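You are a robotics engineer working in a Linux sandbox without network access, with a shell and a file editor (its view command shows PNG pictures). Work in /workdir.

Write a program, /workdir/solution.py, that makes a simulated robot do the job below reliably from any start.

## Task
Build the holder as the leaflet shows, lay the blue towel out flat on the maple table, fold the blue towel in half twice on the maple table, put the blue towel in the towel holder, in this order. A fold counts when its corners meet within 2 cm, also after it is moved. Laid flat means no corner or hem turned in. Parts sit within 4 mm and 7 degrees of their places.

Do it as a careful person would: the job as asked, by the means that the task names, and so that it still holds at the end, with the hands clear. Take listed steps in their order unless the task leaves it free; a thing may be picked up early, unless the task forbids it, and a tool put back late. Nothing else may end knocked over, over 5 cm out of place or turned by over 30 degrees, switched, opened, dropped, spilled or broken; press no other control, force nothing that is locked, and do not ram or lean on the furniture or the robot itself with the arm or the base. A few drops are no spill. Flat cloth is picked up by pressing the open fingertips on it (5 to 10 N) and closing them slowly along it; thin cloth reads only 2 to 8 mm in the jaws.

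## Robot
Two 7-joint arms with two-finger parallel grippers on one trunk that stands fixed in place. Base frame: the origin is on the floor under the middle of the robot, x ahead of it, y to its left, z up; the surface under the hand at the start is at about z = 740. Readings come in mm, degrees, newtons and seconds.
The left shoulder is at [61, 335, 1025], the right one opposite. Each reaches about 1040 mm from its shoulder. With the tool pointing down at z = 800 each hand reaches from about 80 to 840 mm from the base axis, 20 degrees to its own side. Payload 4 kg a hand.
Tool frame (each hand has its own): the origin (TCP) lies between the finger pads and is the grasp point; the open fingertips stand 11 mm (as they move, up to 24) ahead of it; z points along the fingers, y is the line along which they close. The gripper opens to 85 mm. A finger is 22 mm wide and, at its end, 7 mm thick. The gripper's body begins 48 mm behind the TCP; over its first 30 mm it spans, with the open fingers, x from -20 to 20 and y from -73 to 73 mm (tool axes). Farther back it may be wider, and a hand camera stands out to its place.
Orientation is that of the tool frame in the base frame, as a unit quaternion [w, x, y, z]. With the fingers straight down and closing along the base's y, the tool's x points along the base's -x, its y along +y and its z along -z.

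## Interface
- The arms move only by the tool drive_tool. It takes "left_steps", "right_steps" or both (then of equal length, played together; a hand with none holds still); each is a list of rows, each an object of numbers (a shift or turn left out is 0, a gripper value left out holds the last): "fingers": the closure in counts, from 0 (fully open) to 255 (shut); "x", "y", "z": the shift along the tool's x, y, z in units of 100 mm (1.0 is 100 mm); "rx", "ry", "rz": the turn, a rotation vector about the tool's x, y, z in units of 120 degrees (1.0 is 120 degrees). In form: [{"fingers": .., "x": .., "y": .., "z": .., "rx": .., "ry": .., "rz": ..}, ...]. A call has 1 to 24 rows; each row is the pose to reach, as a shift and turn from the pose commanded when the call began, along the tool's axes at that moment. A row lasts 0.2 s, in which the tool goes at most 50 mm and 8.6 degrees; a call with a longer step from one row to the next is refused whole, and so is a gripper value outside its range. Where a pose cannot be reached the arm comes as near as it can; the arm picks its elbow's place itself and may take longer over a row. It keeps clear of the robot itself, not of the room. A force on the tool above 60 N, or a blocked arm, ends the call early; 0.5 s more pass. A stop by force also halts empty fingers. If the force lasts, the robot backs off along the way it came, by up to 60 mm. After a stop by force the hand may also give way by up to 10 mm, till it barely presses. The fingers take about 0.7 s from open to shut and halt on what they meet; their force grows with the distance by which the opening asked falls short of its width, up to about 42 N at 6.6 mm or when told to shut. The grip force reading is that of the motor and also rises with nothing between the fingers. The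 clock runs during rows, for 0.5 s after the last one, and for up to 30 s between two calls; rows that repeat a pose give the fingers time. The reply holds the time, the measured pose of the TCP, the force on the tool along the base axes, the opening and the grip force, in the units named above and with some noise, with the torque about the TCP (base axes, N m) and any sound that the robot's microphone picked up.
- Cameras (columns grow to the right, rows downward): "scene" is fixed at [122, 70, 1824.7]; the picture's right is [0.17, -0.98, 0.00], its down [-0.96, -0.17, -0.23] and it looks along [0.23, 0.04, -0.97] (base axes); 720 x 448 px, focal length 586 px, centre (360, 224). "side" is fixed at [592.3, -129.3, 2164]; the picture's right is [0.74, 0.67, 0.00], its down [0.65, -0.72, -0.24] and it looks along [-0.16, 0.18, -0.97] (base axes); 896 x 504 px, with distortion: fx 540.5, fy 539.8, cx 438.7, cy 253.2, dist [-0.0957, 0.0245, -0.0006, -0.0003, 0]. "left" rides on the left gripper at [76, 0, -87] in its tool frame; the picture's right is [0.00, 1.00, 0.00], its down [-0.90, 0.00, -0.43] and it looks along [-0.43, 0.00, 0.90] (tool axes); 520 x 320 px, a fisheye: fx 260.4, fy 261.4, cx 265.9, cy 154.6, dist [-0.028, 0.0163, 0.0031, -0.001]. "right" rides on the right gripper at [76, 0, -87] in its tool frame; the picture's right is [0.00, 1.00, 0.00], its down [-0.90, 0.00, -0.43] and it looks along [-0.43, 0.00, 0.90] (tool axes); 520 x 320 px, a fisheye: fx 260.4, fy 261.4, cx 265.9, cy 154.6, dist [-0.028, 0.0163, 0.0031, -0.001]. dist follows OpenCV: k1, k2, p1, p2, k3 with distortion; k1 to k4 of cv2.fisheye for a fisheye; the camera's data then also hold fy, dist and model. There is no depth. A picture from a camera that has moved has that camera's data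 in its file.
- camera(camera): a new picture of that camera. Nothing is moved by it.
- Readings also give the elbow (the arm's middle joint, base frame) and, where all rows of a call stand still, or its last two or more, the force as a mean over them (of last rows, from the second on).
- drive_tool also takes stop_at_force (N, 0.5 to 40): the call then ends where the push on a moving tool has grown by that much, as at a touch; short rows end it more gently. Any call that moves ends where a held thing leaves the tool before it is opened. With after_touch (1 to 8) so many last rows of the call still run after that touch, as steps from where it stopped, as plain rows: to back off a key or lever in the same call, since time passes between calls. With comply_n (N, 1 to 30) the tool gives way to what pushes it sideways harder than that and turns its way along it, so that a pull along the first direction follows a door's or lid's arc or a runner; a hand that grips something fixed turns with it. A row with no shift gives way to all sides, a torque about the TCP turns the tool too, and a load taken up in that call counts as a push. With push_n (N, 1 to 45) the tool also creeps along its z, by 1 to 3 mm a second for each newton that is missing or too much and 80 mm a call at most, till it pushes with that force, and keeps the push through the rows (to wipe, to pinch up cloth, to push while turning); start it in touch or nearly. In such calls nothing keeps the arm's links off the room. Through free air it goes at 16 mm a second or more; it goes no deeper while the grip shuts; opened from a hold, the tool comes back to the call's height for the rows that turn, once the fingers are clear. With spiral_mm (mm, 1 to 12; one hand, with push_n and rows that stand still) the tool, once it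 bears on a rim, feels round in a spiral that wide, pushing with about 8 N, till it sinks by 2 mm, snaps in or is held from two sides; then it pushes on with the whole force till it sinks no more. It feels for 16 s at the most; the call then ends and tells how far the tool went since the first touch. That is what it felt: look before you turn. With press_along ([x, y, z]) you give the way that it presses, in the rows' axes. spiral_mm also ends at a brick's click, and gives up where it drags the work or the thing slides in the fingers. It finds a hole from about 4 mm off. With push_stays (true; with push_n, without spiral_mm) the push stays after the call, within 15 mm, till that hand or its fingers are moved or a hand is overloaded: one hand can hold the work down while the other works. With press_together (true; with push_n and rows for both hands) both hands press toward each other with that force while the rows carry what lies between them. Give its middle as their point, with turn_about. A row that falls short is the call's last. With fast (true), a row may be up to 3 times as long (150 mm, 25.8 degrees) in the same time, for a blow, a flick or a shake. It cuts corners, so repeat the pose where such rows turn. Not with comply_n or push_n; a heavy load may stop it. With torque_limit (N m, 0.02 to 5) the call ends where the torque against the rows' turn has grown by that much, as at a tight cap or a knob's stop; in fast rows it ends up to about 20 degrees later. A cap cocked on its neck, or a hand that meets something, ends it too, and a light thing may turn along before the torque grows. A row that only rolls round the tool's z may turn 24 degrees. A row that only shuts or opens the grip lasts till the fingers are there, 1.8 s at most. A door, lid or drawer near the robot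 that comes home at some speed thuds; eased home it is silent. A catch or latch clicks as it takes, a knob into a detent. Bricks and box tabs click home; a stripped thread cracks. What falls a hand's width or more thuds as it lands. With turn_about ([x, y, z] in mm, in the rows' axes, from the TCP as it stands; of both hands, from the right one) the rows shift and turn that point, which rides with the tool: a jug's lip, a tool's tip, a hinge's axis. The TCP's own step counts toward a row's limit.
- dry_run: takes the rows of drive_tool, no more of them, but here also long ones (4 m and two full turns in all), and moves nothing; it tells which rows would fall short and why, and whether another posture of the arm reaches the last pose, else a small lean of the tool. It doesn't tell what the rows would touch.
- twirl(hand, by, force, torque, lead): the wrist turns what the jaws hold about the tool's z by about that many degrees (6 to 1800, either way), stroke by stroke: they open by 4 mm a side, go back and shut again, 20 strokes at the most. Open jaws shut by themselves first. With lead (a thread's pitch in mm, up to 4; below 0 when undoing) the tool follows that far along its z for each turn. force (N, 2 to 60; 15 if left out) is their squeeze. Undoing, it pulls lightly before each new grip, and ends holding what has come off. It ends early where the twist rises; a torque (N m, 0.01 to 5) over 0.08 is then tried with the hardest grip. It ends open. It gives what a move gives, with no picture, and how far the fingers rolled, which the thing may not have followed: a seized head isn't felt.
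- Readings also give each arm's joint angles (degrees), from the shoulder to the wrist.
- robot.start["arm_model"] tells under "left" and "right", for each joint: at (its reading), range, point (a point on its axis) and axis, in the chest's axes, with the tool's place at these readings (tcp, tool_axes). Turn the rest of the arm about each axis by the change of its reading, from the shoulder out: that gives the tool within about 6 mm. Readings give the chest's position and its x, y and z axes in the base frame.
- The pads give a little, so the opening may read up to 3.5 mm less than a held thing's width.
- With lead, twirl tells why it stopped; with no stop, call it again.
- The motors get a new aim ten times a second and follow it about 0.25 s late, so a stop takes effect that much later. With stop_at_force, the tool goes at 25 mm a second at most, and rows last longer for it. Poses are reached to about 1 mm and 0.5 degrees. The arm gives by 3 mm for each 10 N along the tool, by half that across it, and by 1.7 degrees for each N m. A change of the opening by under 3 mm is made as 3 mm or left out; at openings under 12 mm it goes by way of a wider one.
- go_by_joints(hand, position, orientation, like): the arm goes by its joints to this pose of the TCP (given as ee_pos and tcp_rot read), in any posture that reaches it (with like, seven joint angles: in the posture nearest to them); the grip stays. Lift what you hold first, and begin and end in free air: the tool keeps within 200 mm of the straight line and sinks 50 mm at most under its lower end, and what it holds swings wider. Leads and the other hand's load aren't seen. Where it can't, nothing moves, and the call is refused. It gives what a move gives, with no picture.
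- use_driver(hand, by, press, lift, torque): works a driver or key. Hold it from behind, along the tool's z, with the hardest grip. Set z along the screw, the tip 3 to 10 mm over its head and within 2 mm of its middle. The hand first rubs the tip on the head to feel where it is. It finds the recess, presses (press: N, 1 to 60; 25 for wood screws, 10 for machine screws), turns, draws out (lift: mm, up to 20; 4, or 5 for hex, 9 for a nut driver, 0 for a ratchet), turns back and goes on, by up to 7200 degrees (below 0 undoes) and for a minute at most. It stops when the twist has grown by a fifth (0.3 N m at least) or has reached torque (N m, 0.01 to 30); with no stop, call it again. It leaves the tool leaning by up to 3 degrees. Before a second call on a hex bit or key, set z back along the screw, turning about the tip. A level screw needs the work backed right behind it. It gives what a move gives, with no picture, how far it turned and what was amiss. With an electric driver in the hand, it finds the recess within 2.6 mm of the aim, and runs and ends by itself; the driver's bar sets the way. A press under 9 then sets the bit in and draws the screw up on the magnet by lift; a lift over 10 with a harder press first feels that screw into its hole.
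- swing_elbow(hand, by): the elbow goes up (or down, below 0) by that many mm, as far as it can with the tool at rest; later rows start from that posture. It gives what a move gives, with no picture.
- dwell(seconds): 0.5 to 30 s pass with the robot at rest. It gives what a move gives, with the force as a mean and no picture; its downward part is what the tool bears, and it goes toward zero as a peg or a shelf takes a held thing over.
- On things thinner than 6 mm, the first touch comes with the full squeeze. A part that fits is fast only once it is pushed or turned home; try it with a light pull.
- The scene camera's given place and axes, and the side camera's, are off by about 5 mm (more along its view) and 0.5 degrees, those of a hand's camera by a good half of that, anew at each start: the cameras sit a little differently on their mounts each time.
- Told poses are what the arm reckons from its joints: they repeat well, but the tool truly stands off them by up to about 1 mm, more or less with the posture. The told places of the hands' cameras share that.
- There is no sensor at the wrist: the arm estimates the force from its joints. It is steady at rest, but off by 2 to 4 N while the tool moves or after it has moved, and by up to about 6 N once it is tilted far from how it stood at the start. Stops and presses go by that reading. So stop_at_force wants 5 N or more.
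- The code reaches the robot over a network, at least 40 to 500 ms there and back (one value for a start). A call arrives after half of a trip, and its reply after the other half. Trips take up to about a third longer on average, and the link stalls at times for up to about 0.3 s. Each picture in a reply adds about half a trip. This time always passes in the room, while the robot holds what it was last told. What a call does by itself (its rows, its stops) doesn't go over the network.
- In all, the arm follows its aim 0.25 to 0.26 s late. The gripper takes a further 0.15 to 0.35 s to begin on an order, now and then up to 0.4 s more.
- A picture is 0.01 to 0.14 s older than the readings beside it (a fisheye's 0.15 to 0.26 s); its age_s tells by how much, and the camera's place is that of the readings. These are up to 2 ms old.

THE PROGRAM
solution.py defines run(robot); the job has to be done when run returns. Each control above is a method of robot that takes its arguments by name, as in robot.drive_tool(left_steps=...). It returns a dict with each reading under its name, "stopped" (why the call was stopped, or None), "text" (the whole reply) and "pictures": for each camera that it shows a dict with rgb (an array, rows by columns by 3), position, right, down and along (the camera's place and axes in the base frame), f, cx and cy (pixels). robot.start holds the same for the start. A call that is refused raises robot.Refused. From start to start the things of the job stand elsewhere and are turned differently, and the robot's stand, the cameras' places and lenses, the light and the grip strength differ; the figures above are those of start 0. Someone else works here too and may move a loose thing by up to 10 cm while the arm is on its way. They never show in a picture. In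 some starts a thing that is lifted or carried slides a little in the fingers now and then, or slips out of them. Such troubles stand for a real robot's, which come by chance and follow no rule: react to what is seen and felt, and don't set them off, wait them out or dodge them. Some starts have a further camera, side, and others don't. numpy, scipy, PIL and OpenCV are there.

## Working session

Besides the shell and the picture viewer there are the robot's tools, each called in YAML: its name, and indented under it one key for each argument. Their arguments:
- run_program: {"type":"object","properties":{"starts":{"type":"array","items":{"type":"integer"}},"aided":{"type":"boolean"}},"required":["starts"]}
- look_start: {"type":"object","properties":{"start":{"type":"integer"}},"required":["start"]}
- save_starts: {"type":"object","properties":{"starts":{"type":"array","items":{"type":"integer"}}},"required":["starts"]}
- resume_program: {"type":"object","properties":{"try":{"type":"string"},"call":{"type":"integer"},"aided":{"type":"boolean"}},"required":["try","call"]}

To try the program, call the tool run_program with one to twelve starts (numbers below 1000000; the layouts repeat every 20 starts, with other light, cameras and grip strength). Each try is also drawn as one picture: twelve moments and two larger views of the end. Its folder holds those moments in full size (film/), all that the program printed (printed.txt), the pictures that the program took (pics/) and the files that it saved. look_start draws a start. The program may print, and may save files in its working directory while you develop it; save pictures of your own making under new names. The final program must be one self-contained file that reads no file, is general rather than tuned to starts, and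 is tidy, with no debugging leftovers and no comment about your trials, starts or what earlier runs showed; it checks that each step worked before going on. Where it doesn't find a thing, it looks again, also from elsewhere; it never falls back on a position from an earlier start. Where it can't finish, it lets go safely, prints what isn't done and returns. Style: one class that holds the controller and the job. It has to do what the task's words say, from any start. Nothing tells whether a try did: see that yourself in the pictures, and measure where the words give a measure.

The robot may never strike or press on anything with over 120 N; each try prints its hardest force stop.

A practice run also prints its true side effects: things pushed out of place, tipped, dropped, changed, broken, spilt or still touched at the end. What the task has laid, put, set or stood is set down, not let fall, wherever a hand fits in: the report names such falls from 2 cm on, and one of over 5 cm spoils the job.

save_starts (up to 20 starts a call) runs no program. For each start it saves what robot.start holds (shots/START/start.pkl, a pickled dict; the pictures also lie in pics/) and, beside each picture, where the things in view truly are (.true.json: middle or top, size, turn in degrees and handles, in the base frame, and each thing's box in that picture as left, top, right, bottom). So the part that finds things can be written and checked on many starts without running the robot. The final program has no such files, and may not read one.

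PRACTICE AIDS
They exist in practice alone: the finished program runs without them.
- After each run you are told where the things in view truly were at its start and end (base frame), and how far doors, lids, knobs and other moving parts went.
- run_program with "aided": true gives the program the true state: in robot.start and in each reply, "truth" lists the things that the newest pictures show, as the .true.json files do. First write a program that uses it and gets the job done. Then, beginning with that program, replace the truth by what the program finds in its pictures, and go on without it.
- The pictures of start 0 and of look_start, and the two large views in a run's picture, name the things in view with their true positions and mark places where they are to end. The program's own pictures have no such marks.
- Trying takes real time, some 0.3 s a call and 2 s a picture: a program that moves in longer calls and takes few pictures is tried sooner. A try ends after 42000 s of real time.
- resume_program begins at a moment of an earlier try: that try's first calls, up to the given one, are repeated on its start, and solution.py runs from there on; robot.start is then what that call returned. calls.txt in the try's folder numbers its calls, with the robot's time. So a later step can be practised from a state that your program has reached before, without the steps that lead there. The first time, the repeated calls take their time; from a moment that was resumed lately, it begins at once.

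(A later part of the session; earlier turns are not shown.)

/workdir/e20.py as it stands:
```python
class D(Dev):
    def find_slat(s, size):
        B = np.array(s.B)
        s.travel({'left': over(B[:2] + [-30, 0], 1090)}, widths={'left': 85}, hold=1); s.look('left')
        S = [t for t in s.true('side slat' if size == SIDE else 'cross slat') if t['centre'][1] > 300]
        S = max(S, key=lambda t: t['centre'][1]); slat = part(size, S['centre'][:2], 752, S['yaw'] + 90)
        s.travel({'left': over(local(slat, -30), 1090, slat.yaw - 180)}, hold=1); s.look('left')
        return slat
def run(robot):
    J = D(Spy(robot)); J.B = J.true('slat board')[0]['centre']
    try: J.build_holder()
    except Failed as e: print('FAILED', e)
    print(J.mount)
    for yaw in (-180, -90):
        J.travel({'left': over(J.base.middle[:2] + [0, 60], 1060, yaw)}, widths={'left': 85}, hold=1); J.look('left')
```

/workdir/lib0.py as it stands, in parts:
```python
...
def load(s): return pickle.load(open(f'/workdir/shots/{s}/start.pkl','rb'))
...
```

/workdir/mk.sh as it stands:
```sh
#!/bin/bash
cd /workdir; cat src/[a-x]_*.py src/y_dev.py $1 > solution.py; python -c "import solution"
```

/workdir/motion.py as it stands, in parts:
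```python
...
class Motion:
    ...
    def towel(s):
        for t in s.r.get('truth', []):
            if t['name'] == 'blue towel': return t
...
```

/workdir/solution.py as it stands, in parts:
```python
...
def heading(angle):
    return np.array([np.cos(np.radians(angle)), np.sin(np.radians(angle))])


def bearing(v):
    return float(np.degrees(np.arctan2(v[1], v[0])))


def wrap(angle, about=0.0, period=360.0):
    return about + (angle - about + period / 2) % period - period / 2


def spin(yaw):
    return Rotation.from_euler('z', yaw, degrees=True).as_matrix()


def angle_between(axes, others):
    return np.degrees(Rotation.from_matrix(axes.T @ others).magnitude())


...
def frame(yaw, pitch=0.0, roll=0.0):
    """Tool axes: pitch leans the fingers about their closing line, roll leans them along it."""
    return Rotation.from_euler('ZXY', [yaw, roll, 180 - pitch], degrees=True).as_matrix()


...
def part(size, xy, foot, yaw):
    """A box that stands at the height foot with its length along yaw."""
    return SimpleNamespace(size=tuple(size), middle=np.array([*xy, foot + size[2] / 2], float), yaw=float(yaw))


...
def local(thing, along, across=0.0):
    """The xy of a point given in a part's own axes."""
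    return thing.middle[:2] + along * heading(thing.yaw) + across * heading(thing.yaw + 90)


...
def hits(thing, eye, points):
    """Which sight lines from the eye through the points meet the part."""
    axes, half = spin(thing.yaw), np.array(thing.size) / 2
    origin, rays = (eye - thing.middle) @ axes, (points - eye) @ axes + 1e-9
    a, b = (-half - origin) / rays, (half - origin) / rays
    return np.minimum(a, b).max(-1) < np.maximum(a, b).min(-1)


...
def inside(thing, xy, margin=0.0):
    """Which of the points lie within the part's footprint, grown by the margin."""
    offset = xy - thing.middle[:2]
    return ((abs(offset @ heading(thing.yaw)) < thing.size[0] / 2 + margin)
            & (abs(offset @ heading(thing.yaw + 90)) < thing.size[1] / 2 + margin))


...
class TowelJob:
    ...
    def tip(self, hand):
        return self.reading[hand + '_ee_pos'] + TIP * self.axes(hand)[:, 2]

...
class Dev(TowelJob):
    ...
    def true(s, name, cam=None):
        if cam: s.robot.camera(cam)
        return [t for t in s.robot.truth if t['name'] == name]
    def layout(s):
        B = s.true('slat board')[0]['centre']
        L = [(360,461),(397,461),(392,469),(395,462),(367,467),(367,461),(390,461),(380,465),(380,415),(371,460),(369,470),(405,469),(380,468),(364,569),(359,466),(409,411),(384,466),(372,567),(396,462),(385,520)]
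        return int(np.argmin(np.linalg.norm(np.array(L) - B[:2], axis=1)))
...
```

run_program:
  starts: [1,4,8,13,22,35]
  aided: true

```text
start 1: the program crashed; ended at 0 s after 0 calls; force stops 0; side effects: none; picture: runs/027_start1/film.png
truly, at the start (base frame, mm): towel holder middle [401.0, -213.0, 749.0], turned -108.0 degrees; side slat middle [402.0, 501.0, 782.0], turned -97.0 degrees; side slat middle [397.0, 461.0, 782.0], turned -97.0 degrees; cross slat middle [392.0, 422.0, 786.0], turned -97.0 degrees; blue towel middle [382.0, 136.0, 761.0], its own corners [[458.0, 46.0, 741.0], [402.0, 133.0, 741.0], [352.0, 297.0, 741.0], [470.0, 141.0, 741.0]], 27% lying open; maple table top [585.0, 120.0, 740.0], turned -90.0 degrees; towel holder top [384.0, -208.0, 759.0], turned -108.0 degrees; slat board middle [397.0, 461.0, 754.0], turned -97.0 degrees; towel holder leaflet middle [716.0, 137.0, 873.0], turned -93.0 degrees
truly, at the end (base frame, mm): towel holder middle [401.0, -213.0, 749.0], turned -108.0 degrees; side slat middle [402.0, 501.0, 782.0], turned -97.0 degrees; side slat middle [397.0, 461.0, 782.0], turned -97.0 degrees; cross slat middle [392.0, 422.0, 786.0], turned -97.0 degrees; blue towel middle [382.0, 136.0, 761.0], its own corners [[458.0, 46.0, 741.0], [402.0, 133.0, 741.0], [352.0, 297.0, 741.0], [470.0, 141.0, 741.0]], 27% lying open; maple table top [585.0, 120.0, 740.0], turned -90.0 degrees; towel holder top [384.0, -208.0, 759.0], turned -108.0 degrees; slat board middle [397.0, 461.0, 754.0], turned -97.0 degrees; towel holder leaflet middle [716.0, 137.0, 873.0], turned -93.0 degrees
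Traceback (most recent call last):
  File "solution.py", line 571, in run
    try: J.build_holder()
         ~~~~~~~~~~~~~~^^
  File "solution.py", line 509, in build_holder
    self.calibrate('right')
    ~~~~~~~~~~~~~~^^^^^^^^^
  File "solution.py", line 426, in calibrate
    self.find_base(hand)
    ~~~~~~~~~~~~~~^^^^^^
  File "solution.py", line 413, in find_base
    for xy, height in [(self.base.middle[:2], 1060)] * bool(self.base) + places:
                        ^^^^^^^^^^^^^^^^
AttributeError: 'NoneType' object has no attribute 'middle'

start 4: the program crashed; ended at 0 s after 0 calls; force stops 0; side effects: none; picture: runs/027_start4/film.png
truly, at the start (base frame, mm): towel holder middle [399.0, -226.0, 749.0], turned -64.0 degrees; side slat middle [366.0, 507.0, 782.0], turned -88.0 degrees; side slat middle [367.0, 467.0, 782.0], turned -88.0 degrees; cross slat middle [369.0, 427.0, 786.0], turned -88.0 degrees; blue towel middle [382.0, 136.0, 761.0], its own corners [[458.0, 46.0, 741.0], [402.0, 133.0, 741.0], [352.0, 297.0, 741.0], [470.0, 141.0, 741.0]], 27% lying open; maple table top [585.0, 120.0, 740.0], turned -90.0 degrees; towel holder top [383.0, -234.0, 759.0], turned -64.0 degrees; slat board middle [367.0, 467.0, 754.0], turned -88.0 degrees; towel holder leaflet middle [693.0, 120.0, 873.0], turned -90.0 degrees
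truly, at the end (base frame, mm): towel holder middle [399.0, -226.0, 749.0], turned -64.0 degrees; side slat middle [366.0, 507.0, 782.0], turned -88.0 degrees; side slat middle [367.0, 467.0, 782.0], turned -88.0 degrees; cross slat middle [369.0, 427.0, 786.0], turned -88.0 degrees; blue towel middle [382.0, 136.0, 761.0], its own corners [[458.0, 46.0, 741.0], [402.0, 133.0, 741.0], [352.0, 297.0, 741.0], [470.0, 141.0, 741.0]], 27% lying open; maple table top [585.0, 120.0, 740.0], turned -90.0 degrees; towel holder top [383.0, -234.0, 759.0], turned -64.0 degrees; slat board middle [367.0, 467.0, 754.0], turned -88.0 degrees; towel holder leaflet middle [693.0, 120.0, 873.0], turned -90.0 degrees
Traceback (most recent call last):
  File "solution.py", line 571, in run
    try: J.build_holder()
         ~~~~~~~~~~~~~~^^
  File "solution.py", line 509, in build_holder
    self.calibrate('right')
    ~~~~~~~~~~~~~~^^^^^^^^^
  File "solution.py", line 426, in calibrate
    self.find_base(hand)
    ~~~~~~~~~~~~~~^^^^^^
  File "solution.py", line 413, in find_base
    for xy, height in [(self.base.middle[:2], 1060)] * bool(self.base) + places:
                        ^^^^^^^^^^^^^^^^
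AttributeError: 'NoneType' object has no attribute 'middle'

start 8: the program crashed; ended at 0 s after 0 calls; force stops 0; side effects: none; picture: runs/027_start8/film.png
truly, at the start (base frame, mm): towel holder middle [383.0, -256.0, 749.0], turned -101.0 degrees; side slat middle [380.0, 455.0, 782.0], turned -90.0 degrees; side slat middle [380.0, 415.0, 782.0], turned -90.0 degrees; cross slat middle [380.0, 375.0, 786.0], turned -90.0 degrees; blue towel middle [382.0, 86.0, 761.0], its own corners [[458.0, -4.0, 741.0], [402.0, 83.0, 741.0], [352.0, 247.0, 741.0], [470.0, 91.0, 741.0]], 27% lying open; maple table top [585.0, 70.0, 740.0], turned -90.0 degrees; towel holder top [366.0, -253.0, 759.0], turned -101.0 degrees; slat board middle [380.0, 415.0, 754.0], turned -90.0 degrees; towel holder leaflet middle [722.0, 41.0, 873.0], turned -93.0 degrees
truly, at the end (base frame, mm): towel holder middle [383.0, -256.0, 749.0], turned -101.0 degrees; side slat middle [380.0, 455.0, 782.0], turned -90.0 degrees; side slat middle [380.0, 415.0, 782.0], turned -90.0 degrees; cross slat middle [380.0, 375.0, 786.0], turned -90.0 degrees; blue towel middle [382.0, 86.0, 761.0], its own corners [[458.0, -4.0, 741.0], [402.0, 83.0, 741.0], [352.0, 247.0, 741.0], [470.0, 91.0, 741.0]], 27% lying open; maple table top [585.0, 70.0, 740.0], turned -90.0 degrees; towel holder top [366.0, -253.0, 759.0], turned -101.0 degrees; slat board middle [380.0, 415.0, 754.0], turned -90.0 degrees; towel holder leaflet middle [722.0, 41.0, 873.0], turned -93.0 degrees
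Traceback (most recent call last):
  File "solution.py", line 571, in run
    try: J.build_holder()
         ~~~~~~~~~~~~~~^^
  File "solution.py", line 509, in build_holder
    self.calibrate('right')
    ~~~~~~~~~~~~~~^^^^^^^^^
  File "solution.py", line 426, in calibrate
    self.find_base(hand)
    ~~~~~~~~~~~~~~^^^^^^
  File "solution.py", line 413, in find_base
    for xy, height in [(self.base.middle[:2], 1060)] * bool(self.base) + places:
                        ^^^^^^^^^^^^^^^^
AttributeError: 'NoneType' object has no attribute 'middle'

start 13: the program crashed; ended at 0 s after 0 calls; force stops 0; side effects: none; picture: runs/027_start13/film.png
truly, at the start (base frame, mm): towel holder middle [407.0, -124.0, 749.0], turned -103.0 degrees; side slat middle [367.0, 609.0, 782.0], turned -94.0 degrees; side slat middle [364.0, 569.0, 782.0], turned -94.0 degrees; cross slat middle [361.0, 529.0, 786.0], turned -94.0 degrees; blue towel middle [382.0, 236.0, 761.0], its own corners [[458.0, 146.0, 741.0], [402.0, 233.0, 741.0], [352.0, 397.0, 741.0], [470.0, 241.0, 741.0]], 27% lying open; maple table top [585.0, 220.0, 740.0], turned -90.0 degrees; towel holder top [389.0, -120.0, 759.0], turned -103.0 degrees; slat board middle [364.0, 569.0, 754.0], turned -94.0 degrees; towel holder leaflet middle [692.0, 206.0, 873.0], turned -90.0 degrees; filter base middle [879.0, 643.0, 772.0], turned -87.0 degrees
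truly, at the end (base frame, mm): towel holder middle [407.0, -124.0, 749.0], turned -103.0 degrees; side slat middle [367.0, 609.0, 782.0], turned -94.0 degrees; side slat middle [364.0, 569.0, 782.0], turned -94.0 degrees; cross slat middle [361.0, 529.0, 786.0], turned -94.0 degrees; blue towel middle [382.0, 236.0, 761.0], its own corners [[458.0, 146.0, 741.0], [402.0, 233.0, 741.0], [352.0, 397.0, 741.0], [470.0, 241.0, 741.0]], 27% lying open; maple table top [585.0, 220.0, 740.0], turned -90.0 degrees; towel holder top [389.0, -120.0, 759.0], turned -103.0 degrees; slat board middle [364.0, 569.0, 754.0], turned -94.0 degrees; towel holder leaflet middle [692.0, 206.0, 873.0], turned -90.0 degrees; filter base middle [879.0, 643.0, 772.0], turned -87.0 degrees
Traceback (most recent call last):
  File "solution.py", line 571, in run
    try: J.build_holder()
         ~~~~~~~~~~~~~~^^
  File "solution.py", line 509, in build_holder
    self.calibrate('right')
    ~~~~~~~~~~~~~~^^^^^^^^^
  File "solution.py", line 426, in calibrate
    self.find_base(hand)
    ~~~~~~~~~~~~~~^^^^^^
  File "solution.py", line 413, in find_base
    for xy, height in [(self.base.middle[:2], 1060)] * bool(self.base) + places:
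                        ^^^^^^^^^^^^^^^^
AttributeError: 'NoneType' object has no attribute 'middle'

start 22: the program crashed; ended at 0 s after 0 calls; force stops 0; side effects: none; picture: runs/027_start22/film.png
truly, at the start (base frame, mm): towel holder middle [371.0, -204.0, 749.0], turned -99.0 degrees; side slat middle [383.0, 508.0, 782.0], turned -76.0 degrees; side slat middle [392.0, 469.0, 782.0], turned -76.0 degrees; cross slat middle [402.0, 430.0, 786.0], turned -76.0 degrees; blue towel middle [382.0, 136.0, 761.0], its own corners [[458.0, 46.0, 741.0], [402.0, 133.0, 741.0], [352.0, 297.0, 741.0], [470.0, 141.0, 741.0]], 27% lying open; maple table top [585.0, 120.0, 740.0], turned -90.0 degrees; towel holder top [353.0, -201.0, 759.0], turned -99.0 degrees; slat board middle [392.0, 469.0, 754.0], turned -76.0 degrees; towel holder leaflet middle [717.0, 127.0, 873.0], turned -93.0 degrees
truly, at the end (base frame, mm): towel holder middle [371.0, -204.0, 749.0], turned -99.0 degrees; side slat middle [383.0, 508.0, 782.0], turned -76.0 degrees; side slat middle [392.0, 469.0, 782.0], turned -76.0 degrees; cross slat middle [402.0, 430.0, 786.0], turned -76.0 degrees; blue towel middle [382.0, 136.0, 761.0], its own corners [[458.0, 46.0, 741.0], [402.0, 133.0, 741.0], [352.0, 297.0, 741.0], [470.0, 141.0, 741.0]], 27% lying open; maple table top [585.0, 120.0, 740.0], turned -90.0 degrees; towel holder top [353.0, -201.0, 759.0], turned -99.0 degrees; slat board middle [392.0, 469.0, 754.0], turned -76.0 degrees; towel holder leaflet middle [717.0, 127.0, 873.0], turned -93.0 degrees
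Traceback (most recent call last):
  File "solution.py", line 571, in run
    try: J.build_holder()
         ~~~~~~~~~~~~~~^^
  File "solution.py", line 509, in build_holder
    self.calibrate('right')
    ~~~~~~~~~~~~~~^^^^^^^^^
  File "solution.py", line 426, in calibrate
    self.find_base(hand)
    ~~~~~~~~~~~~~~^^^^^^
  File "solution.py", line 413, in find_base
    for xy, height in [(self.base.middle[:2], 1060)] * bool(self.base) + places:
                        ^^^^^^^^^^^^^^^^
AttributeError: 'NoneType' object has no attribute 'middle'

start 35: the program crashed; ended at 0 s after 0 calls; force stops 0; side effects: none; picture: runs/027_start35/film.png
truly, at the start (base frame, mm): towel holder middle [367.0, -256.0, 749.0], turned -93.0 degrees; side slat middle [417.0, 450.0, 782.0], turned -102.0 degrees; side slat middle [409.0, 411.0, 782.0], turned -102.0 degrees; cross slat middle [401.0, 372.0, 786.0], turned -102.0 degrees; blue towel middle [382.0, 86.0, 761.0], its own corners [[458.0, -4.0, 741.0], [402.0, 83.0, 741.0], [352.0, 247.0, 741.0], [470.0, 91.0, 741.0]], 27% lying open; maple table top [585.0, 70.0, 740.0], turned -90.0 degrees; towel holder top [349.0, -256.0, 759.0], turned -93.0 degrees; slat board middle [409.0, 411.0, 754.0], turned -102.0 degrees; towel holder leaflet middle [714.0, 58.0, 873.0], turned -87.0 degrees
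truly, at the end (base frame, mm): towel holder middle [367.0, -256.0, 749.0], turned -93.0 degrees; side slat middle [417.0, 450.0, 782.0], turned -102.0 degrees; side slat middle [409.0, 411.0, 782.0], turned -102.0 degrees; cross slat middle [401.0, 372.0, 786.0], turned -102.0 degrees; blue towel middle [382.0, 86.0, 761.0], its own corners [[458.0, -4.0, 741.0], [402.0, 83.0, 741.0], [352.0, 247.0, 741.0], [470.0, 91.0, 741.0]], 27% lying open; maple table top [585.0, 70.0, 740.0], turned -90.0 degrees; towel holder top [349.0, -256.0, 759.0], turned -93.0 degrees; slat board middle [409.0, 411.0, 754.0], turned -102.0 degrees; towel holder leaflet middle [714.0, 58.0, 873.0], turned -87.0 degrees
Traceback (most recent call last):
  File "solution.py", line 571, in run
    try: J.build_holder()
         ~~~~~~~~~~~~~~^^
  File "solution.py", line 509, in build_holder
    self.calibrate('right')
    ~~~~~~~~~~~~~~^^^^^^^^^
  File "solution.py", line 426, in calibrate
    self.find_base(hand)
    ~~~~~~~~~~~~~~^^^^^^
  File "solution.py", line 413, in find_base
    for xy, height in [(self.base.middle[:2], 1060)] * bool(self.base) + places:
                        ^^^^^^^^^^^^^^^^
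AttributeError: 'NoneType' object has no attribute 'middle'
```

```bash
cd /workdir; python - <<'E'
s=open('/workdir/src/d_build.py').read()
s=s.replace("[(self.base.middle[:2], 1060)] * bool(self.base) + places:","([(self.base.middle[:2], 1060)] if self.base else []) + places:")
open('/workdir/src/d_build.py','w').write(s)
E
cat > mock.py <<'E'
"""Kinematic stand-in for smoke tests: python mock.py layout [layout...]"""
import sys,os,pickle,json,glob,numpy as np,cv2,importlib.util,io,contextlib,traceback
from scipy.spatial.transform import Rotation as Ro
sp=importlib.util.spec_from_file_location('sol','/workdir/solution.py'); S=importlib.util.module_from_spec(sp); sp.loader.exec_module(S)
class Mock:
    class Refused(Exception): pass
    def __init__(s,n):
        st=pickle.load(open(f'/workdir/shots/{n}/start.pkl','rb')); T={}
        for f in glob.glob(f'/workdir/shots/{n}/**/*.true.json',recursive=True):
            j=json.load(open(f))
            for t in (j if isinstance(j,list) else j['things']):
                if 'centre' in t: T[(t['name'],tuple(t['centre']))]=t
        s.T=list(T.values()); s.P={}
        for i,t in enumerate(s.T):
            sz={'towel holder':S.BASE,'side slat':S.SIDE,'cross slat':S.CROSS,'slat board':(290,140,12)}.get(t['name'])
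            if sz: s.P[i]=S.part(sz,t['centre'][:2],752 if sz[1]==10 else 740,t['yaw']+90)
            if t['name']=='towel holder': s.base=s.P[i]
        s.towel=S.part((392,275,2),(390,[t for t in s.T if t['name']=='blue towel'][0]['centre'][1]),740,88)
        s.H={h:dict(p=np.array(st[h+'_ee_pos']),R=np.diag([-1.,1,-1]),w=85.,yaw=0.,held=None) for h in S.HANDS}
        for h in S.HANDS: s.H[h]['R']=S.frame(0); s.H[h]['yaw']=0. if h=='left' else 0.
        s.t=0; s.calls=0; s.pics=0; s.start=s.read(); s.start['truth']=s.truth()
    def truth(s):
        for i,p in s.P.items(): s.T[i]=dict(s.T[i],centre=p.middle.round().tolist(),yaw=p.yaw-90)
        return s.T
    def read(s,stopped=None):
        r={'stopped':stopped,'text':'','clock':s.t,'chest position':[0,0,1025]}
        for h,H in s.H.items():
            sh=np.array([61,335 if h=='left' else -335,1025]); w=H['p']-309*H['R'][:,2]; q=S.bearing(w-sh)-180-H['yaw']
            if s.calls>3 and (abs(q)>178 or not 262<np.linalg.norm(w-sh)<712): print('   MOCK reach',h,round(q),round(np.linalg.norm(w-sh)),H['p'].round())
            r.update({h+'_ee_pos':H['p'].tolist(),h+'_tcp_rot':np.roll(Ro.from_matrix(H['R']).as_quat(),1).tolist(),h+'_grip_width':H['w'],h+'_contact_force':[0,0,0],h+'_elbow':sh.tolist(),h+'_joint angles':[0]*6+[q if h=='left' else -q]})
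        return r
    def dwell(s,seconds): s.t+=seconds; return s.read()
    def drive_tool(s,stop_at_force=None,push_n=None,**k):
        stopped=None; s.calls+=1
        for h,H in s.H.items():
            rows=k.get(h+'_steps')
            if not rows: continue
            assert 1<=len(rows)<=24; p0,R0=H['p'].copy(),H['R'].copy()
            for r in rows:
                p=p0+R0@np.array([r['x'],r['y'],r['z']])*100; R=R0@Ro.from_rotvec(np.array([r['rx'],r['ry'],r['rz']])*120,degrees=True).as_matrix()
                if np.linalg.norm(p-H['p'])>50.01*(3 if k.get('fast') else 1) or S.angle_between(R,H['R'])>8.61*(3 if k.get('fast') else 1): raise s.Refused(f'step {np.linalg.norm(p-H["p"])} {S.angle_between(R,H["R"])}')
                H['p'],H['R']=p,R; H['yaw']=S.wrap(Ro.from_matrix(R*[-1,1,-1]).as_euler('ZXY',degrees=True)[0],H['yaw']); tip=p+24*R[:,2]
                if 'fingers' in r:
                    H['w']=85*(1-r['fingers']/255)
                    if H['w']>11: H['held']=None
                    elif H['held'] is None:
                        for P in s.P.values():
                            if P.size[1]==10 and np.linalg.norm((P.middle-tip)[:2])<8 and tip[2]<815: H['held']=(P,tip[2]-P.middle[2])
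                    H['w']=10. if H['held'] else max(H['w'],2.5)
                if H['held']:
                    P,dz=H['held']; P.middle=tip-[0,0,dz]; P.yaw=H['yaw']+180; d=(P.middle-s.base.middle)@S.spin(s.base.yaw)
                    if stop_at_force:
                        floor=(747 if np.hypot(d[0],abs(d[1])-98)<2 else 753 if abs(abs(d[1])-98)<2 else 759) if P.size==S.SIDE else (759 if np.hypot(d[0]-110,d[1])<2 else 783 if abs(d[0]-110)<2 else 807)
                        e=floor-(P.middle[2]-P.size[2]/2)
                        if e>0: H['p'][2]+=e; P.middle[2]+=e; stopped='force'; break
            if push_n: H['p'][2]+=742-(H['p']+24*H['R'][:,2])[2]
        s.t+=0.2*max(len(k.get(h+'_steps',[])) for h in S.HANDS)+0.7
        return s.read(stopped)
    def camera(s,camera):
        s.pics+=1
        if camera not in s.H: return {'pictures':{camera:{}},'truth':s.truth()}
        H=s.H[camera]; R=H['R']; A=R@np.array([[0,1,0],[-0.9015,0,-0.4328],[-0.4328,0,0.9015]]).T; o=H['p']+R@[76,0,-87]
        x,y=np.meshgrid((np.arange(520)-260)/260,(np.arange(320)-160)/260); a=np.hypot(x,y)+1e-9; D=np.dstack([x/a*np.sin(a),y/a*np.sin(a),np.cos(a)])@A.T
        at=lambda z:o+D*((z-o[2])/np.minimum(D[...,2],-1e-3))[...,None]
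        im=np.zeros((320,520,3))+[215,180,120]; G=at(742); m=S.inside(s.towel,G[...,:2]); im[m]=[60,110,170]
        im[m&(((G[...,:2]-s.towel.middle[:2])@S.heading(s.towel.yaw+90)+120)%39.5<13)]=[215,210,195]
        for P in sorted(s.P.values(),key=lambda P:(P.size[1]==10,-np.linalg.norm(P.middle-o))):
            im[S.hits(P,o,o+D)]=[225,220,205] if P.size[1]==140 else [80,50,32]; G=at(P.middle[2]+P.size[2]/2)[...,:2]
            if P.size[1]!=140: im[S.inside(P,G)]=[150,105,75]
            if P.size==S.SIDE: im[S.inside(S.part((12,10,1),S.local(P,110),0,P.yaw),G)]=[40,25,15]
            if P.size==S.BASE:
                for sg in (1,-1): im[S.inside(S.part(S.GROOVE,S.local(P,0,sg*98),0,P.yaw),G)]=[40,22,15]
        return {'truth':s.truth(),'pictures':{camera:dict(rgb=im.astype(np.uint8),position=o,right=A[:,0],down=A[:,1],along=A[:,2],f=260,fy=260,cx=260,cy=160,dist=[0,0,0,0])}}
os.makedirs('/tmp/mock',exist_ok=True); os.chdir('/tmp/mock')
for n in sys.argv[1:]:
    m=Mock(int(n)); out=io.StringIO()
    try:
        with contextlib.redirect_stdout(out): S.run(m)
    except Exception: out.write('CRASH '+traceback.format_exc()[-900:])
    L=out.getvalue().split('\n'); bad=[i for i,l in enumerate(L) if 'CRASH' in l]
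    print(n,'t',round(m.t),'calls',m.calls,'pics',m.pics,*(L if os.environ.get('V') else [l for l in L if 'MOCK' in l or 'FAIL' in l or 'ot done' in l][:4]+(L[bad[0]:] if bad else [])),sep='\n' if bad or os.environ.get('V') else ' ')
E
./mk.sh e20.py; time python mock.py 1 4 8 13
```

```text
1 t 183 calls 103 pics 24
4 t 184 calls 103 pics 24
8 t 182 calls 103 pics 24    MOCK reach left -184 500 [ 446.  311. 1034.]    MOCK reach left -184 500 [ 446.  311. 1034.]    MOCK reach left -184 500 [ 446.  311. 1034.]    MOCK reach left -184 500 [ 446.  311. 1034.]
13 t 183 calls 103 pics 24
real	0m27.021s
user	0m22.101s
sys	0m4.359s
```

run_program:
  starts: [1,4,8,13,22,35]
  aided: true

```text
start 1: the program ran to its end; ended at 189 s after 155 calls; force stops 0; side effects: none; picture: runs/028_start1/film.png
truly, at the start (base frame, mm): towel holder middle [401.0, -213.0, 749.0], turned -108.0 degrees; side slat middle [402.0, 501.0, 782.0], turned -97.0 degrees; side slat middle [397.0, 461.0, 782.0], turned -97.0 degrees; cross slat middle [392.0, 422.0, 786.0], turned -97.0 degrees; blue towel middle [382.0, 136.0, 761.0], its own corners [[458.0, 46.0, 741.0], [402.0, 133.0, 741.0], [352.0, 297.0, 741.0], [470.0, 141.0, 741.0]], 27% lying open; maple table top [585.0, 120.0, 740.0], turned -90.0 degrees; towel holder top [384.0, -208.0, 759.0], turned -108.0 degrees; slat board middle [397.0, 461.0, 754.0], turned -97.0 degrees; towel holder leaflet middle [716.0, 137.0, 873.0], turned -93.0 degrees
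truly, at the end (base frame, mm): towel holder middle [401.0, -214.0, 749.0], turned -107.0 degrees; side slat middle [432.0, -56.0, 745.0], turned 136.0 degrees; side slat middle [397.0, 461.0, 782.0], turned -97.0 degrees; cross slat middle [392.0, 422.0, 786.0], turned -97.0 degrees; blue towel middle [382.0, 136.0, 761.0], its own corners [[458.0, 46.0, 741.0], [402.0, 133.0, 741.0], [352.0, 297.0, 741.0], [470.0, 141.0, 741.0]], 27% lying open; maple table top [585.0, 120.0, 740.0], turned -90.0 degrees; towel holder top [384.0, -209.0, 759.0], turned -107.0 degrees
orce  l: [ 433.  -126.3  795.5] F[-0.4, 1.8, 0.9] w9.9
along -5.2 11.1 #93 t125(227) stopped in row 4 (left hand): the force  l: [ 423.  -123.9  795.3] F[-1.5, 1.6, -0.6] w9.9
across 0 10.9 #97 t129(236) stopped in row 4 (left hand): the force  l: [ 435.6 -121.9  795.1] F[-1.5, 0.5, -1.4] w9.9
across 1.3 11.1 #100 t132(242) stopped in row 4 (left hand): the force  l: [ 436.  -120.7  795.3] F[-0.9, 0.6, 0.3] w9.9
across -1.3 11.0 #103 t135(249) stopped in row 4 (left hand): the force  l: [ 435.1 -123.3  795.2] F[-0.5, 1.1, 1.3] w9.9
across 2.6 11.0 #106 t138(255) stopped in row 4 (left hand): the force  l: [ 437.1 -118.8  795.2] F[-0.4, 0.0, -1.4] w9.9
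across -2.6 10.8 #109 t141(262) stopped in row 4 (left hand): the force  l: [ 434.5 -124.3  795. ] F[-1.0, 0.7, -0.1] w9.9
across 3.9 10.8 #112 t144(269) stopped in row 4 (left hand): the force  l: [ 436.6 -117.6  795. ] F[0.2, -0.4, -0.8] w9.9
across -3.9 10.8 #115 t147(274) stopped in row 4 (left hand): the force  l: [ 434.7 -125.8  795. ] F[-0.8, 0.9, -0.6] w9.9
across 5.2 10.8 #118 t150(281) stopped in row 4 (left hand): the force  l: [ 437.2 -117.3  795. ] F[0.5, -0.8, 1.1] w9.9
across -5.2 10.8 #121 t154(287) stopped in row 4 (left hand): the force  l: [ 434.1 -126.4  795. ] F[0.2, 0.4, 1.0] w9.9
along 0 10.6 #124 t157(293) stopped in row 4 (left hand): the force  l: [ 427.7 -125.4  794.8] F[-0.5, 1.4, -0.5] w9.9
along 1.3 10.4 #127 t160(299) stopped in row 3 (left hand): the force  l: [ 430.6 -125.2  794.6] F[0.7, 2.2, -1.5] w9.9
along -1.3 10.4 #130 t163(305) stopped in row 3 (left hand): the force  l: [ 426.4 -124.6  794.6] F[-2.2, 2.0, 1.0] w9.9
along 2.6 10.3 #133 t166(311) stopped in row 4 (left hand): the force  l: [ 431.1 -125.8  794.5] F[-1.1, 2.2, -0.9] w9.9
along -2.6 10.3 #136 t169(317) stopped in row 4 (left hand): the force  l: [ 426.1 -124.1  794.5] F[0.4, 1.9, -1.0] w9.9
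along 3.9 10.1 #139 t172(324) stopped in row 4 (left hand): the force  l: [ 432.1 -126.2  794.3] F[0.0, 0.8, -0.8] w9.9
along -3.9 10.3 #142 t175(331) stopped in row 4 (left hand): the force  l: [ 424.4 -124.   794.5] F[0.1, 0.6, -1.1] w9.9
along 5.2 10.0 #145 t178(338) stopped in row 4 (left hand): the force  l: [ 433.2 -126.8  794.2] F[1.7, 0.9, -0.9] w9.9
along -5.2 9.9 #148 t181(346) stopped in row 4 (left hand): the force  l: [ 423.3 -123.   794.1] F[0.2, 0.6, 0.1] w9.9
FAILED a slat did not go into its place
{'left': array([ 1.3,  0.7,  1.2, -0.2,  0.2, -0.2]), 'right': array([ 3.2, -0.2, -1.1, -0.1,  0. ,  0. ])}

start 4: the program crashed; ended at 283 s after 186 calls; force stops 0; side effects: none; picture: runs/028_start4/film.png
truly, at the start (base frame, mm): towel holder middle [399.0, -226.0, 749.0], turned -64.0 degrees; side slat middle [366.0, 507.0, 782.0], turned -88.0 degrees; side slat middle [367.0, 467.0, 782.0], turned -88.0 degrees; cross slat middle [369.0, 427.0, 786.0], turned -88.0 degrees; blue towel middle [382.0, 136.0, 761.0], its own corners [[458.0, 46.0, 741.0], [402.0, 133.0, 741.0], [352.0, 297.0, 741.0], [470.0, 141.0, 741.0]], 27% lying open; maple table top [585.0, 120.0, 740.0], turned -90.0 degrees; towel holder top [383.0, -234.0, 759.0], turned -64.0 degrees; slat board middle [367.0, 467.0, 754.0], turned -88.0 degrees; towel holder leaflet middle [693.0, 120.0, 873.0], turned -90.0 degrees
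truly, at the end (base frame, mm): towel holder middle [399.0, -226.0, 749.0], turned -64.0 degrees; side slat middle [441.0, -315.0, 777.0], turned -64.0 degrees; side slat middle [357.0, -138.0, 777.0], turned -64.0 degrees; cross slat middle [430.0, 93.0, 758.0], turned -172.0 degrees; blue towel middle [381.0, 133.0, 751.0], its own corners [[463.0, 40.0, 741.0], [405.0, 136.0, 741.0], [347.0, 294.0, 741.0], [488.0, 147.0, 742.0]], 30% lying open; maple table top [585.0, 120.0, 740.0], turned -90.0 degrees; towel holder top [383.0, -234.0, 759.0], turned -64.0 degrees; towel holder leaflet middle [693.0, 120.0, 873.0], turned -90.0 degrees; slat board middle [367.0, 467.0, 754.0], turned -88.0 degrees
2] w10.1
along -3.9 10.7 #114 t175(307) stopped in row 3 (right hand): the force r: [ 440.5 -321.5  790.4] F[-0.6, 0.3, 2.2] w10.1
along 5.2 10.6 #117 t179(315) stopped in row 3 (right hand): the force r: [ 448.9 -316.6  790.3] F[-0.5, -0.2, 2.3] w10.1
along -5.2 10.7 #120 t182(324) stopped in row 3 (right hand): the force r: [ 439.6 -321.1  790.4] F[0.2, 1.0, -0.3] w10.1
across 0 4.8 #124 t188(335) stopped in row 5 (right hand): the force r: [ 447.1 -311.6  784.5] F[-0.7, 0.4, 3.9] w10.1
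along 0 4.5 #127 t191(342) stopped in row 3 (right hand): the force r: [ 441.  -314.9  784.2] F[-1.1, 0.1, 3.2] w10.1
along 1.3 4.5 #130 t194(350) stopped in row 3 (right hand): the force r: [ 442.8 -313.8  784.2] F[-0.2, 0.8, 2.5] w10.1
along -1.3 4.2 #133 t198(359) stopped in row 3 (right hand): the force r: [ 440.9 -315.1  783.9] F[0.0, 1.2, 2.4] w10.1
along 2.6 4.4 #136 t201(366) stopped in row 3 (right hand): the force r: [ 443.8 -313.2  784.1] F[0.1, 0.5, 2.1] w10.1
along -2.6 -1.7 #139 t205(374)  r: [ 440.2 -315.4  778. ] F[3.1, 2.6, 4.2] w10.1
base [ 398.6 -226.3] 25.76 #155 t233(427)  l: [ 379.6 -236.2  930.7] F[-2.1, -1.0, -2.7] w10.1
rim 12.8 #159 t240(442) stopped in row 9 (left hand): the force  l: [ 368.4 -150.3  791.8] F[-1.0, 1.5, 0.5] w10.1
across 0 5.7 #162 t244(452) stopped in row 5 (left hand): the force  l: [ 361.3 -135.6  785.5] F[1.4, -1.1, 0.8] w10.1
along 0 5.7 #165 t248(460) stopped in row 3 (left hand): the force  l: [ 357.4 -137.6  785.5] F[0.7, 0.4, -0.3] w10.1
along 1.3 5.7 #168 t251(469) stopped in row 3 (left hand): the force  l: [ 356.4 -138.   785.5] F[0.7, 1.7, 0.8] w10.1
along -1.3 -0.5 #171 t255(479)  l: [ 356.3 -137.5  779.3] F[1.2, 0.1, 3.7] w10.1
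FAILED a hand could not get to its place
{'left': array([ 1.2,  1.6,  4.7, -0.3,  0.2, -0.3]), 'right': array([ 2.1,  1.3,  2.8, -0.3,  0.1, -0.1])}
Traceback (most recent call last):
  File "solution.py", line 575, in run
    J.travel({'left': over(J.base.middle[:2] + [0, 60], 1060, yaw)}, widths={'left': 85}, hold=1); J.look('left')
    ~~~~~~~~^^^^^^^^^^^^^^^^^^^^^^^^^^^^^^^^^^^^^^^^^^^^^^^^^^^^^^^^^^^^^^^^^^^^^^^^^^^^^^^^^^^^^
  File "solution.py", line 292, in travel
    raise Failed('a hand could not get to its place')
<run_path>.Failed: a hand could not get to its place

start 8: the program crashed; ended at 248 s after 181 calls; force stops 0; side effects: th side0 is still touched; picture: runs/028_start8/film.png
truly, at the start (base frame, mm): towel holder middle [383.0, -256.0, 749.0], turned -101.0 degrees; side slat middle [380.0, 455.0, 782.0], turned -90.0 degrees; side slat middle [380.0, 415.0, 782.0], turned -90.0 degrees; cross slat middle [380.0, 375.0, 786.0], turned -90.0 degrees; blue towel middle [382.0, 86.0, 761.0], its own corners [[458.0, -4.0, 741.0], [402.0, 83.0, 741.0], [352.0, 247.0, 741.0], [470.0, 91.0, 741.0]], 27% lying open; maple table top [585.0, 70.0, 740.0], turned -90.0 degrees; towel holder top [366.0, -253.0, 759.0], turned -101.0 degrees; slat board middle [380.0, 415.0, 754.0], turned -90.0 degrees; towel holder leaflet middle [722.0, 41.0, 873.0], turned -93.0 degrees
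truly, at the end (base frame, mm): towel holder middle [383.0, -257.0, 749.0], turned -101.0 degrees; side slat middle [357.0, -359.0, 796.0], turned -102.0 degrees; side slat middle [380.0, 415.0, 782.0], turned -90.0 degrees; cross slat middle [380.0, 375.0, 786.0], turned -90.0 degrees; blue towel middle [382.0, 86.0, 761.0], its own corners [[458.0, -4.0, 741.0], [402.0, 83.0, 741.0], [352.0, 247.0, 741.0], [470.0, 91.0, 741.0]], 27% lying open; maple table top [585.0, 70.0, 740.0], turned -90.0 degrees; towel holder top [366.0, -253.0, 759.0], turned -101.0 degrees; towel holder leaflet middle [722.0, 41.0, 873.0], turned -93.0 degrees
across -2.6 10.3 #139 t198(363) stopped in row 3 (right hand): the force r: [ 368.8 -358.1  789.3] F[-0.4, 0.0, 0.7] w10.1
across 3.9 10.1 #142 t201(372) stopped in row 4 (right hand): the force r: [ 370.5 -352.9  789.1] F[0.0, -0.3, -0.9] w10.1
across -3.9 10.2 #145 t204(379) stopped in row 4 (right hand): the force r: [ 368.4 -359.   789.2] F[-1.7, 0.5, 0.9] w10.1
across 5.2 10.1 #148 t208(386) stopped in row 3 (right hand): the force r: [ 370.7 -350.7  789.1] F[-1.3, -0.7, 1.3] w10.1
across -5.2 10.1 #151 t212(394) stopped in row 4 (right hand): the force r: [ 368.  -360.4  789.1] F[-0.7, -0.5, 0.7] w10.1
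along 0 9.6 #154 t215(402) stopped in row 3 (right hand): the force r: [ 362.6 -359.7  788.6] F[-0.9, 0.8, 2.4] w10.1
along 1.3 9.9 #157 t218(409) stopped in row 3 (right hand): the force r: [ 364.3 -359.9  788.9] F[0.4, -0.7, -0.3] w10.1
along -1.3 9.8 #160 t221(416) stopped in row 3 (right hand): the force r: [ 360.8 -359.5  788.8] F[0.9, 0.2, -0.3] w10.1
along 2.6 9.5 #163 t225(424) stopped in row 3 (right hand): the force r: [ 365.  -360.4  788.5] F[-0.6, -0.9, 2.1] w10.1
along -2.6 9.5 #166 t228(432) stopped in row 3 (right hand): the force r: [ 360.  -359.4  788.5] F[-0.6, -0.6, 1.5] w10.1
along 3.9 9.5 #169 t231(439) stopped in row 3 (right hand): the force r: [ 366.7 -359.5  788.5] F[-1.3, 1.1, 0.0] w10.1
along -3.9 9.2 #172 t234(447) stopped in row 3 (right hand): the force r: [ 358.2 -359.8  788.2] F[0.1, 0.5, 3.0] w10.1
along 5.2 9.1 #175 t238(454) stopped in row 3 (right hand): the force r: [ 367.7 -360.6  788.1] F[-1.4, 0.9, 2.2] w10.1
along -5.2 9.0 #178 t241(461) stopped in row 3 (right hand): the force r: [ 357.9 -358.8  788. ] F[-1.1, 0.2, 3.4] w10.1
FAILED a slat did not go into its place
{'left': array([ 1.7, -1.5,  0.3, -0.2, -0.1, -0.4]), 'right': array([-0.4,  1.2,  1.3,  0.1,  0.2, -0.1])}
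Traceback (most recent call last):
  File "solution.py", line 575, in run
    J.travel({'left': over(J.base.middle[:2] + [0, 60], 1060, yaw)}, widths={'left': 85}, hold=1); J.look('left')
    ~~~~~~~~^^^^^^^^^^^^^^^^^^^^^^^^^^^^^^^^^^^^^^^^^^^^^^^^^^^^^^^^^^^^^^^^^^^^^^^^^^^^^^^^^^^^^
  File "solution.py", line 292, in travel
    raise Failed('a hand could not get to its place')
<run_path>.Failed: a hand could not get to its place

start 13: the program crashed; ended at 209 s after 175 calls; force stops 0; side effects: th side0 is still touched; picture: runs/028_start13/film.png
truly, at the start (base frame, mm): towel holder middle [407.0, -124.0, 749.0], turned -103.0 degrees; side slat middle [367.0, 609.0, 782.0], turned -94.0 degrees; side slat middle [364.0, 569.0, 782.0], turned -94.0 degrees; cross slat middle [361.0, 529.0, 786.0], turned -94.0 degrees; blue towel middle [382.0, 236.0, 761.0], its own corners [[458.0, 146.0, 741.0], [402.0, 233.0, 741.0], [352.0, 397.0, 741.0], [470.0, 241.0, 741.0]], 27% lying open; maple table top [585.0, 220.0, 740.0], turned -90.0 degrees; towel holder top [389.0, -120.0, 759.0], turned -103.0 degrees; slat board middle [364.0, 569.0, 754.0], turned -94.0 degrees; towel holder leaflet middle [692.0, 206.0, 873.0], turned -90.0 degrees; filter base middle [879.0, 643.0, 772.0], turned -87.0 degrees
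truly, at the end (base frame, mm): towel holder middle [407.0, -124.0, 749.0], turned -103.0 degrees; side slat middle [377.0, -222.0, 797.0], turned -104.0 degrees; side slat middle [364.0, 569.0, 782.0], turned -94.0 degrees; cross slat middle [361.0, 529.0, 786.0], turned -94.0 degrees; blue towel middle [382.0, 236.0, 761.0], its own corners [[458.0, 146.0, 741.0], [402.0, 233.0, 741.0], [352.0, 397.0, 741.0], [470.0, 241.0, 741.0]], 27% lying open; maple table top [585.0, 220.0, 740.0], turned -90.0 degrees; towel holder top [389.0, -120.0, 759.0], turned -103.0 degrees; towel holder leaflet middle [692.0, 206.0, 873.0], turned -90.0 degrees
0.3, 1.8] w10.0
across -2.6 9.8 #133 t166(303) stopped in row 4 (right hand): the force r: [ 389.6 -222.2  788.9] F[0.1, -0.5, 1.4] w10.0
across 3.9 9.9 #136 t169(309) stopped in row 3 (right hand): the force r: [ 389.8 -217.   789. ] F[1.6, 0.3, 0.5] w10.0
across -3.9 9.9 #139 t172(314) stopped in row 3 (right hand): the force r: [ 390.1 -223.5  789. ] F[-0.3, 0.1, 1.1] w10.0
across 5.2 9.8 #142 t175(321) stopped in row 4 (right hand): the force r: [ 390.6 -215.7  788.9] F[0.3, 0.4, 2.5] w10.0
across -5.2 9.6 #145 t178(328) stopped in row 4 (right hand): the force r: [ 389.9 -225.3  788.7] F[0.6, 1.3, 2.4] w10.0
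along 0 9.5 #148 t181(334) stopped in row 3 (right hand): the force r: [ 383.  -224.2  788.6] F[0.8, 0.1, 1.8] w10.0
along 1.3 9.3 #151 t184(340) stopped in row 3 (right hand): the force r: [ 384.2 -224.7  788.4] F[0.8, -0.7, 1.2] w10.0
along -1.3 9.3 #154 t186(345) stopped in row 3 (right hand): the force r: [ 382.3 -223.5  788.4] F[0.8, 0.4, 2.7] w10.0
along 2.6 9.4 #157 t189(351) stopped in row 3 (right hand): the force r: [ 385.4 -225.2  788.5] F[-0.5, 0.2, 1.5] w10.0
along -2.6 9.1 #160 t192(357) stopped in row 3 (right hand): the force r: [ 380.7 -224.   788.2] F[-0.6, -0.5, 5.3] w10.0
along 3.9 9.1 #163 t195(363) stopped in row 3 (right hand): the force r: [ 386.6 -224.2  788.2] F[0.6, -0.8, 2.9] w10.0
along -3.9 8.9 #166 t198(370) stopped in row 3 (right hand): the force r: [ 379.7 -223.   788. ] F[0.7, -0.6, 1.8] w10.0
along 5.2 8.8 #169 t200(376) stopped in row 3 (right hand): the force r: [ 388.7 -225.8  787.9] F[0.7, 0.1, 0.9] w10.0
along -5.2 8.6 #172 t204(381) stopped in row 3 (right hand): the force r: [ 377.5 -222.4  787.7] F[0.5, 0.6, 1.4] w10.0
FAILED a slat did not go into its place
{'left': array([-0.9, -0.2,  2.7, -0.3,  0.2,  0.4]), 'right': array([ 0.2,  0.2, -1.8, -0.1, -0.2, -0. ])}
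Traceback (most recent call last):
  File "solution.py", line 575, in run
    J.travel({'left': over(J.base.middle[:2] + [0, 60], 1060, yaw)}, widths={'left': 85}, hold=1); J.look('left')
    ~~~~~~~~^^^^^^^^^^^^^^^^^^^^^^^^^^^^^^^^^^^^^^^^^^^^^^^^^^^^^^^^^^^^^^^^^^^^^^^^^^^^^^^^^^^^^
  File "solution.py", line 292, in travel
    raise Failed('a hand could not get to its place')
<run_path>.Failed: a hand could not get to its place

start 22: the program ran to its end; ended at 362 s after 321 calls; force stops 0; side effects: none; picture: runs/028_start22/film.png
truly, at the start (base frame, mm): towel holder middle [371.0, -204.0, 749.0], turned -99.0 degrees; side slat middle [383.0, 508.0, 782.0], turned -76.0 degrees; side slat middle [392.0, 469.0, 782.0], turned -76.0 degrees; cross slat middle [402.0, 430.0, 786.0], turned -76.0 degrees; blue towel middle [382.0, 136.0, 761.0], its own corners [[458.0, 46.0, 741.0], [402.0, 133.0, 741.0], [352.0, 297.0, 741.0], [470.0, 141.0, 741.0]], 27% lying open; maple table top [585.0, 120.0, 740.0], turned -90.0 degrees; towel holder top [353.0, -201.0, 759.0], turned -99.0 degrees; slat board middle [392.0, 469.0, 754.0], turned -76.0 degrees; towel holder leaflet middle [717.0, 127.0, 873.0], turned -93.0 degrees
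truly, at the end (base frame, mm): towel holder middle [370.0, -203.0, 749.0], turned -99.0 degrees; side slat middle [354.0, -300.0, 777.0], turned -99.0 degrees; side slat middle [387.0, -57.0, 745.0], turned 152.0 degrees; cross slat middle [402.0, 430.0, 786.0], turned -76.0 degrees; blue towel middle [382.0, 136.0, 761.0], its own corners [[458.0, 46.0, 741.0], [402.0, 133.0, 741.0], [352.0, 297.0, 741.0], [470.0, 141.0, 741.0]], 27% lying open; maple table top [585.0, 120.0, 740.0], turned -90.0 degrees; towel holder top [353.0, -201.0, 759.0], turned -99.0 degrees
 -109.6  790.9] F[-0.3, -0.2, 0.4] w10.0
along -5.2 11.1 #259 t300(612) stopped in row 4 (left hand): the force  l: [ 385.7 -108.4  790.9] F[0.3, 0.6, 0.4] w10.0
across 0 11.2 #263 t304(621) stopped in row 4 (left hand): the force  l: [ 397.3 -105.5  791. ] F[-2.1, 0.7, 2.1] w10.0
across 1.3 11.0 #266 t307(627) stopped in row 3 (left hand): the force  l: [ 397.1 -104.2  790.8] F[-1.6, 1.2, 1.6] w10.0
across -1.3 11.0 #269 t310(633) stopped in row 4 (left hand): the force  l: [ 396.6 -106.1  790.8] F[-0.5, 0.3, 0.6] w10.0
across 2.6 11.0 #272 t313(640) stopped in row 4 (left hand): the force  l: [ 398.  -103.   790.8] F[-0.5, -0.3, -0.6] w10.0
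across -2.6 10.8 #275 t316(645) stopped in row 4 (left hand): the force  l: [ 397.  -107.3  790.6] F[-0.7, 0.6, 1.5] w10.0
across 3.9 11.1 #278 t319(651) stopped in row 4 (left hand): the force  l: [ 397.7 -101.   790.9] F[-1.2, 0.8, 0.7] w10.0
across -3.9 10.7 #281 t322(657) stopped in row 4 (left hand): the force  l: [ 396.5 -109.2  790.5] F[-0.9, 1.7, 1.0] w10.0
across 5.2 10.9 #284 t325(664) stopped in row 4 (left hand): the force  l: [398.  -99.9 790.7] F[-0.4, 1.3, 0.7] w10.0
across -5.2 10.6 #287 t328(670) stopped in row 4 (left hand): the force  l: [ 396.7 -110.6  790.4] F[-0.1, 1.3, 1.4] w10.0
along 0 10.7 #290 t331(677) stopped in row 3 (left hand): the force  l: [ 390.4 -108.6  790.5] F[-0.4, 2.0, 1.4] w10.0
along 1.3 10.4 #293 t334(683) stopped in row 4 (left hand): the force  l: [ 391.3 -109.8  790.2] F[0.6, 1.0, 0.7] w10.0
along -1.3 10.5 #296 t336(688) stopped in row 3 (left hand): the force  l: [ 389.7 -108.8  790.3] F[-0.3, 1.1, 2.8] w10.0
along 2.6 10.3 #299 t339(694) stopped in row 4 (left hand): the force  l: [ 392.4 -110.1  790.1] F[-0.5, 0.8, -0.2] w10.0
along -2.6 10.4 #302 t342(699) stopped in row 3 (left hand): the force  l: [ 388.4 -108.5  790.2] F[-0.2, 0.3, 1.0] w10.0
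along 3.9 10.3 #305 t345(705) stopped in row 4 (left hand): the force  l: [ 393.8 -109.9  790.1] F[-0.4, 0.6, -0.1] w10.0
along -3.9 10.0 #308 t348(710) stopped in row 4 (left hand): the force  l: [ 386.8 -108.9  789.8] F[0.1, 0.0, -0.3] w10.0
along 5.2 10.1 #311 t351(715) stopped in row 3 (left hand): the force  l: [ 395.7 -109.7  789.9] F[-0.9, 1.1, 0.9] w10.0
along -5.2 10.1 #314 t354(721) stopped in row 3 (left hand): the force  l: [ 385.3 -108.9  789.9] F[0.1, 0.5, 0.3] w10.0
FAILED a slat did not go into its place
{'left': array([ 0.3, -0. ,  0.9,  0.2, -0. , -0.3]), 'right': array([ 3.3,  2.6,  2.6, -0.3,  0.1,  0.1])}

start 35: the program crashed; ended at 59 s after 35 calls; force stops 0; side effects: none; picture: runs/028_start35/film.png
truly, at the start (base frame, mm): towel holder middle [367.0, -256.0, 749.0], turned -93.0 degrees; side slat middle [417.0, 450.0, 782.0], turned -102.0 degrees; side slat middle [409.0, 411.0, 782.0], turned -102.0 degrees; cross slat middle [401.0, 372.0, 786.0], turned -102.0 degrees; blue towel middle [382.0, 86.0, 761.0], its own corners [[458.0, -4.0, 741.0], [402.0, 83.0, 741.0], [352.0, 247.0, 741.0], [470.0, 91.0, 741.0]], 27% lying open; maple table top [585.0, 70.0, 740.0], turned -90.0 degrees; towel holder top [349.0, -256.0, 759.0], turned -93.0 degrees; slat board middle [409.0, 411.0, 754.0], turned -102.0 degrees; towel holder leaflet middle [714.0, 58.0, 873.0], turned -87.0 degrees
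truly, at the end (base frame, mm): towel holder middle [367.0, -256.0, 749.0], turned -93.0 degrees; side slat middle [387.0, -8.0, 750.0], turned 79.0 degrees; side slat middle [409.0, 411.0, 782.0], turned -102.0 degrees; cross slat middle [401.0, 372.0, 786.0], turned -102.0 degrees; blue towel middle [381.0, 85.0, 752.0], its own corners [[464.0, -6.0, 742.0], [411.0, 88.0, 742.0], [352.0, 247.0, 741.0], [478.0, 81.0, 742.0]], 29% lying open; maple table top [585.0, 70.0, 740.0], turned -90.0 degrees; towel holder top [349.0, -256.0, 759.0], turned -93.0 degrees; towel holder leaflet middle [714.0, 58.0, 873.0], turned -87.0 degrees; slat board middle [409.0, 411.0, 754.0], turned -102.0 degrees
FAILED a hand could not get to its place
{'left': array([-2.1, -0.1, -1.1,  0.3,  0.2,  0.6]), 'right': array([-0.3,  2.2, -1.3,  0.3, -0. , -0.2])}
Traceback (most recent call last):
  File "solution.py", line 575, in run
    J.travel({'left': over(J.base.middle[:2] + [0, 60], 1060, yaw)}, widths={'left': 85}, hold=1); J.look('left')
    ~~~~~~~~^^^^^^^^^^^^^^^^^^^^^^^^^^^^^^^^^^^^^^^^^^^^^^^^^^^^^^^^^^^^^^^^^^^^^^^^^^^^^^^^^^^^^
  File "solution.py", line 292, in travel
    raise Failed('a hand could not get to its place')
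<run_path>.Failed: a hand could not get to its place
```

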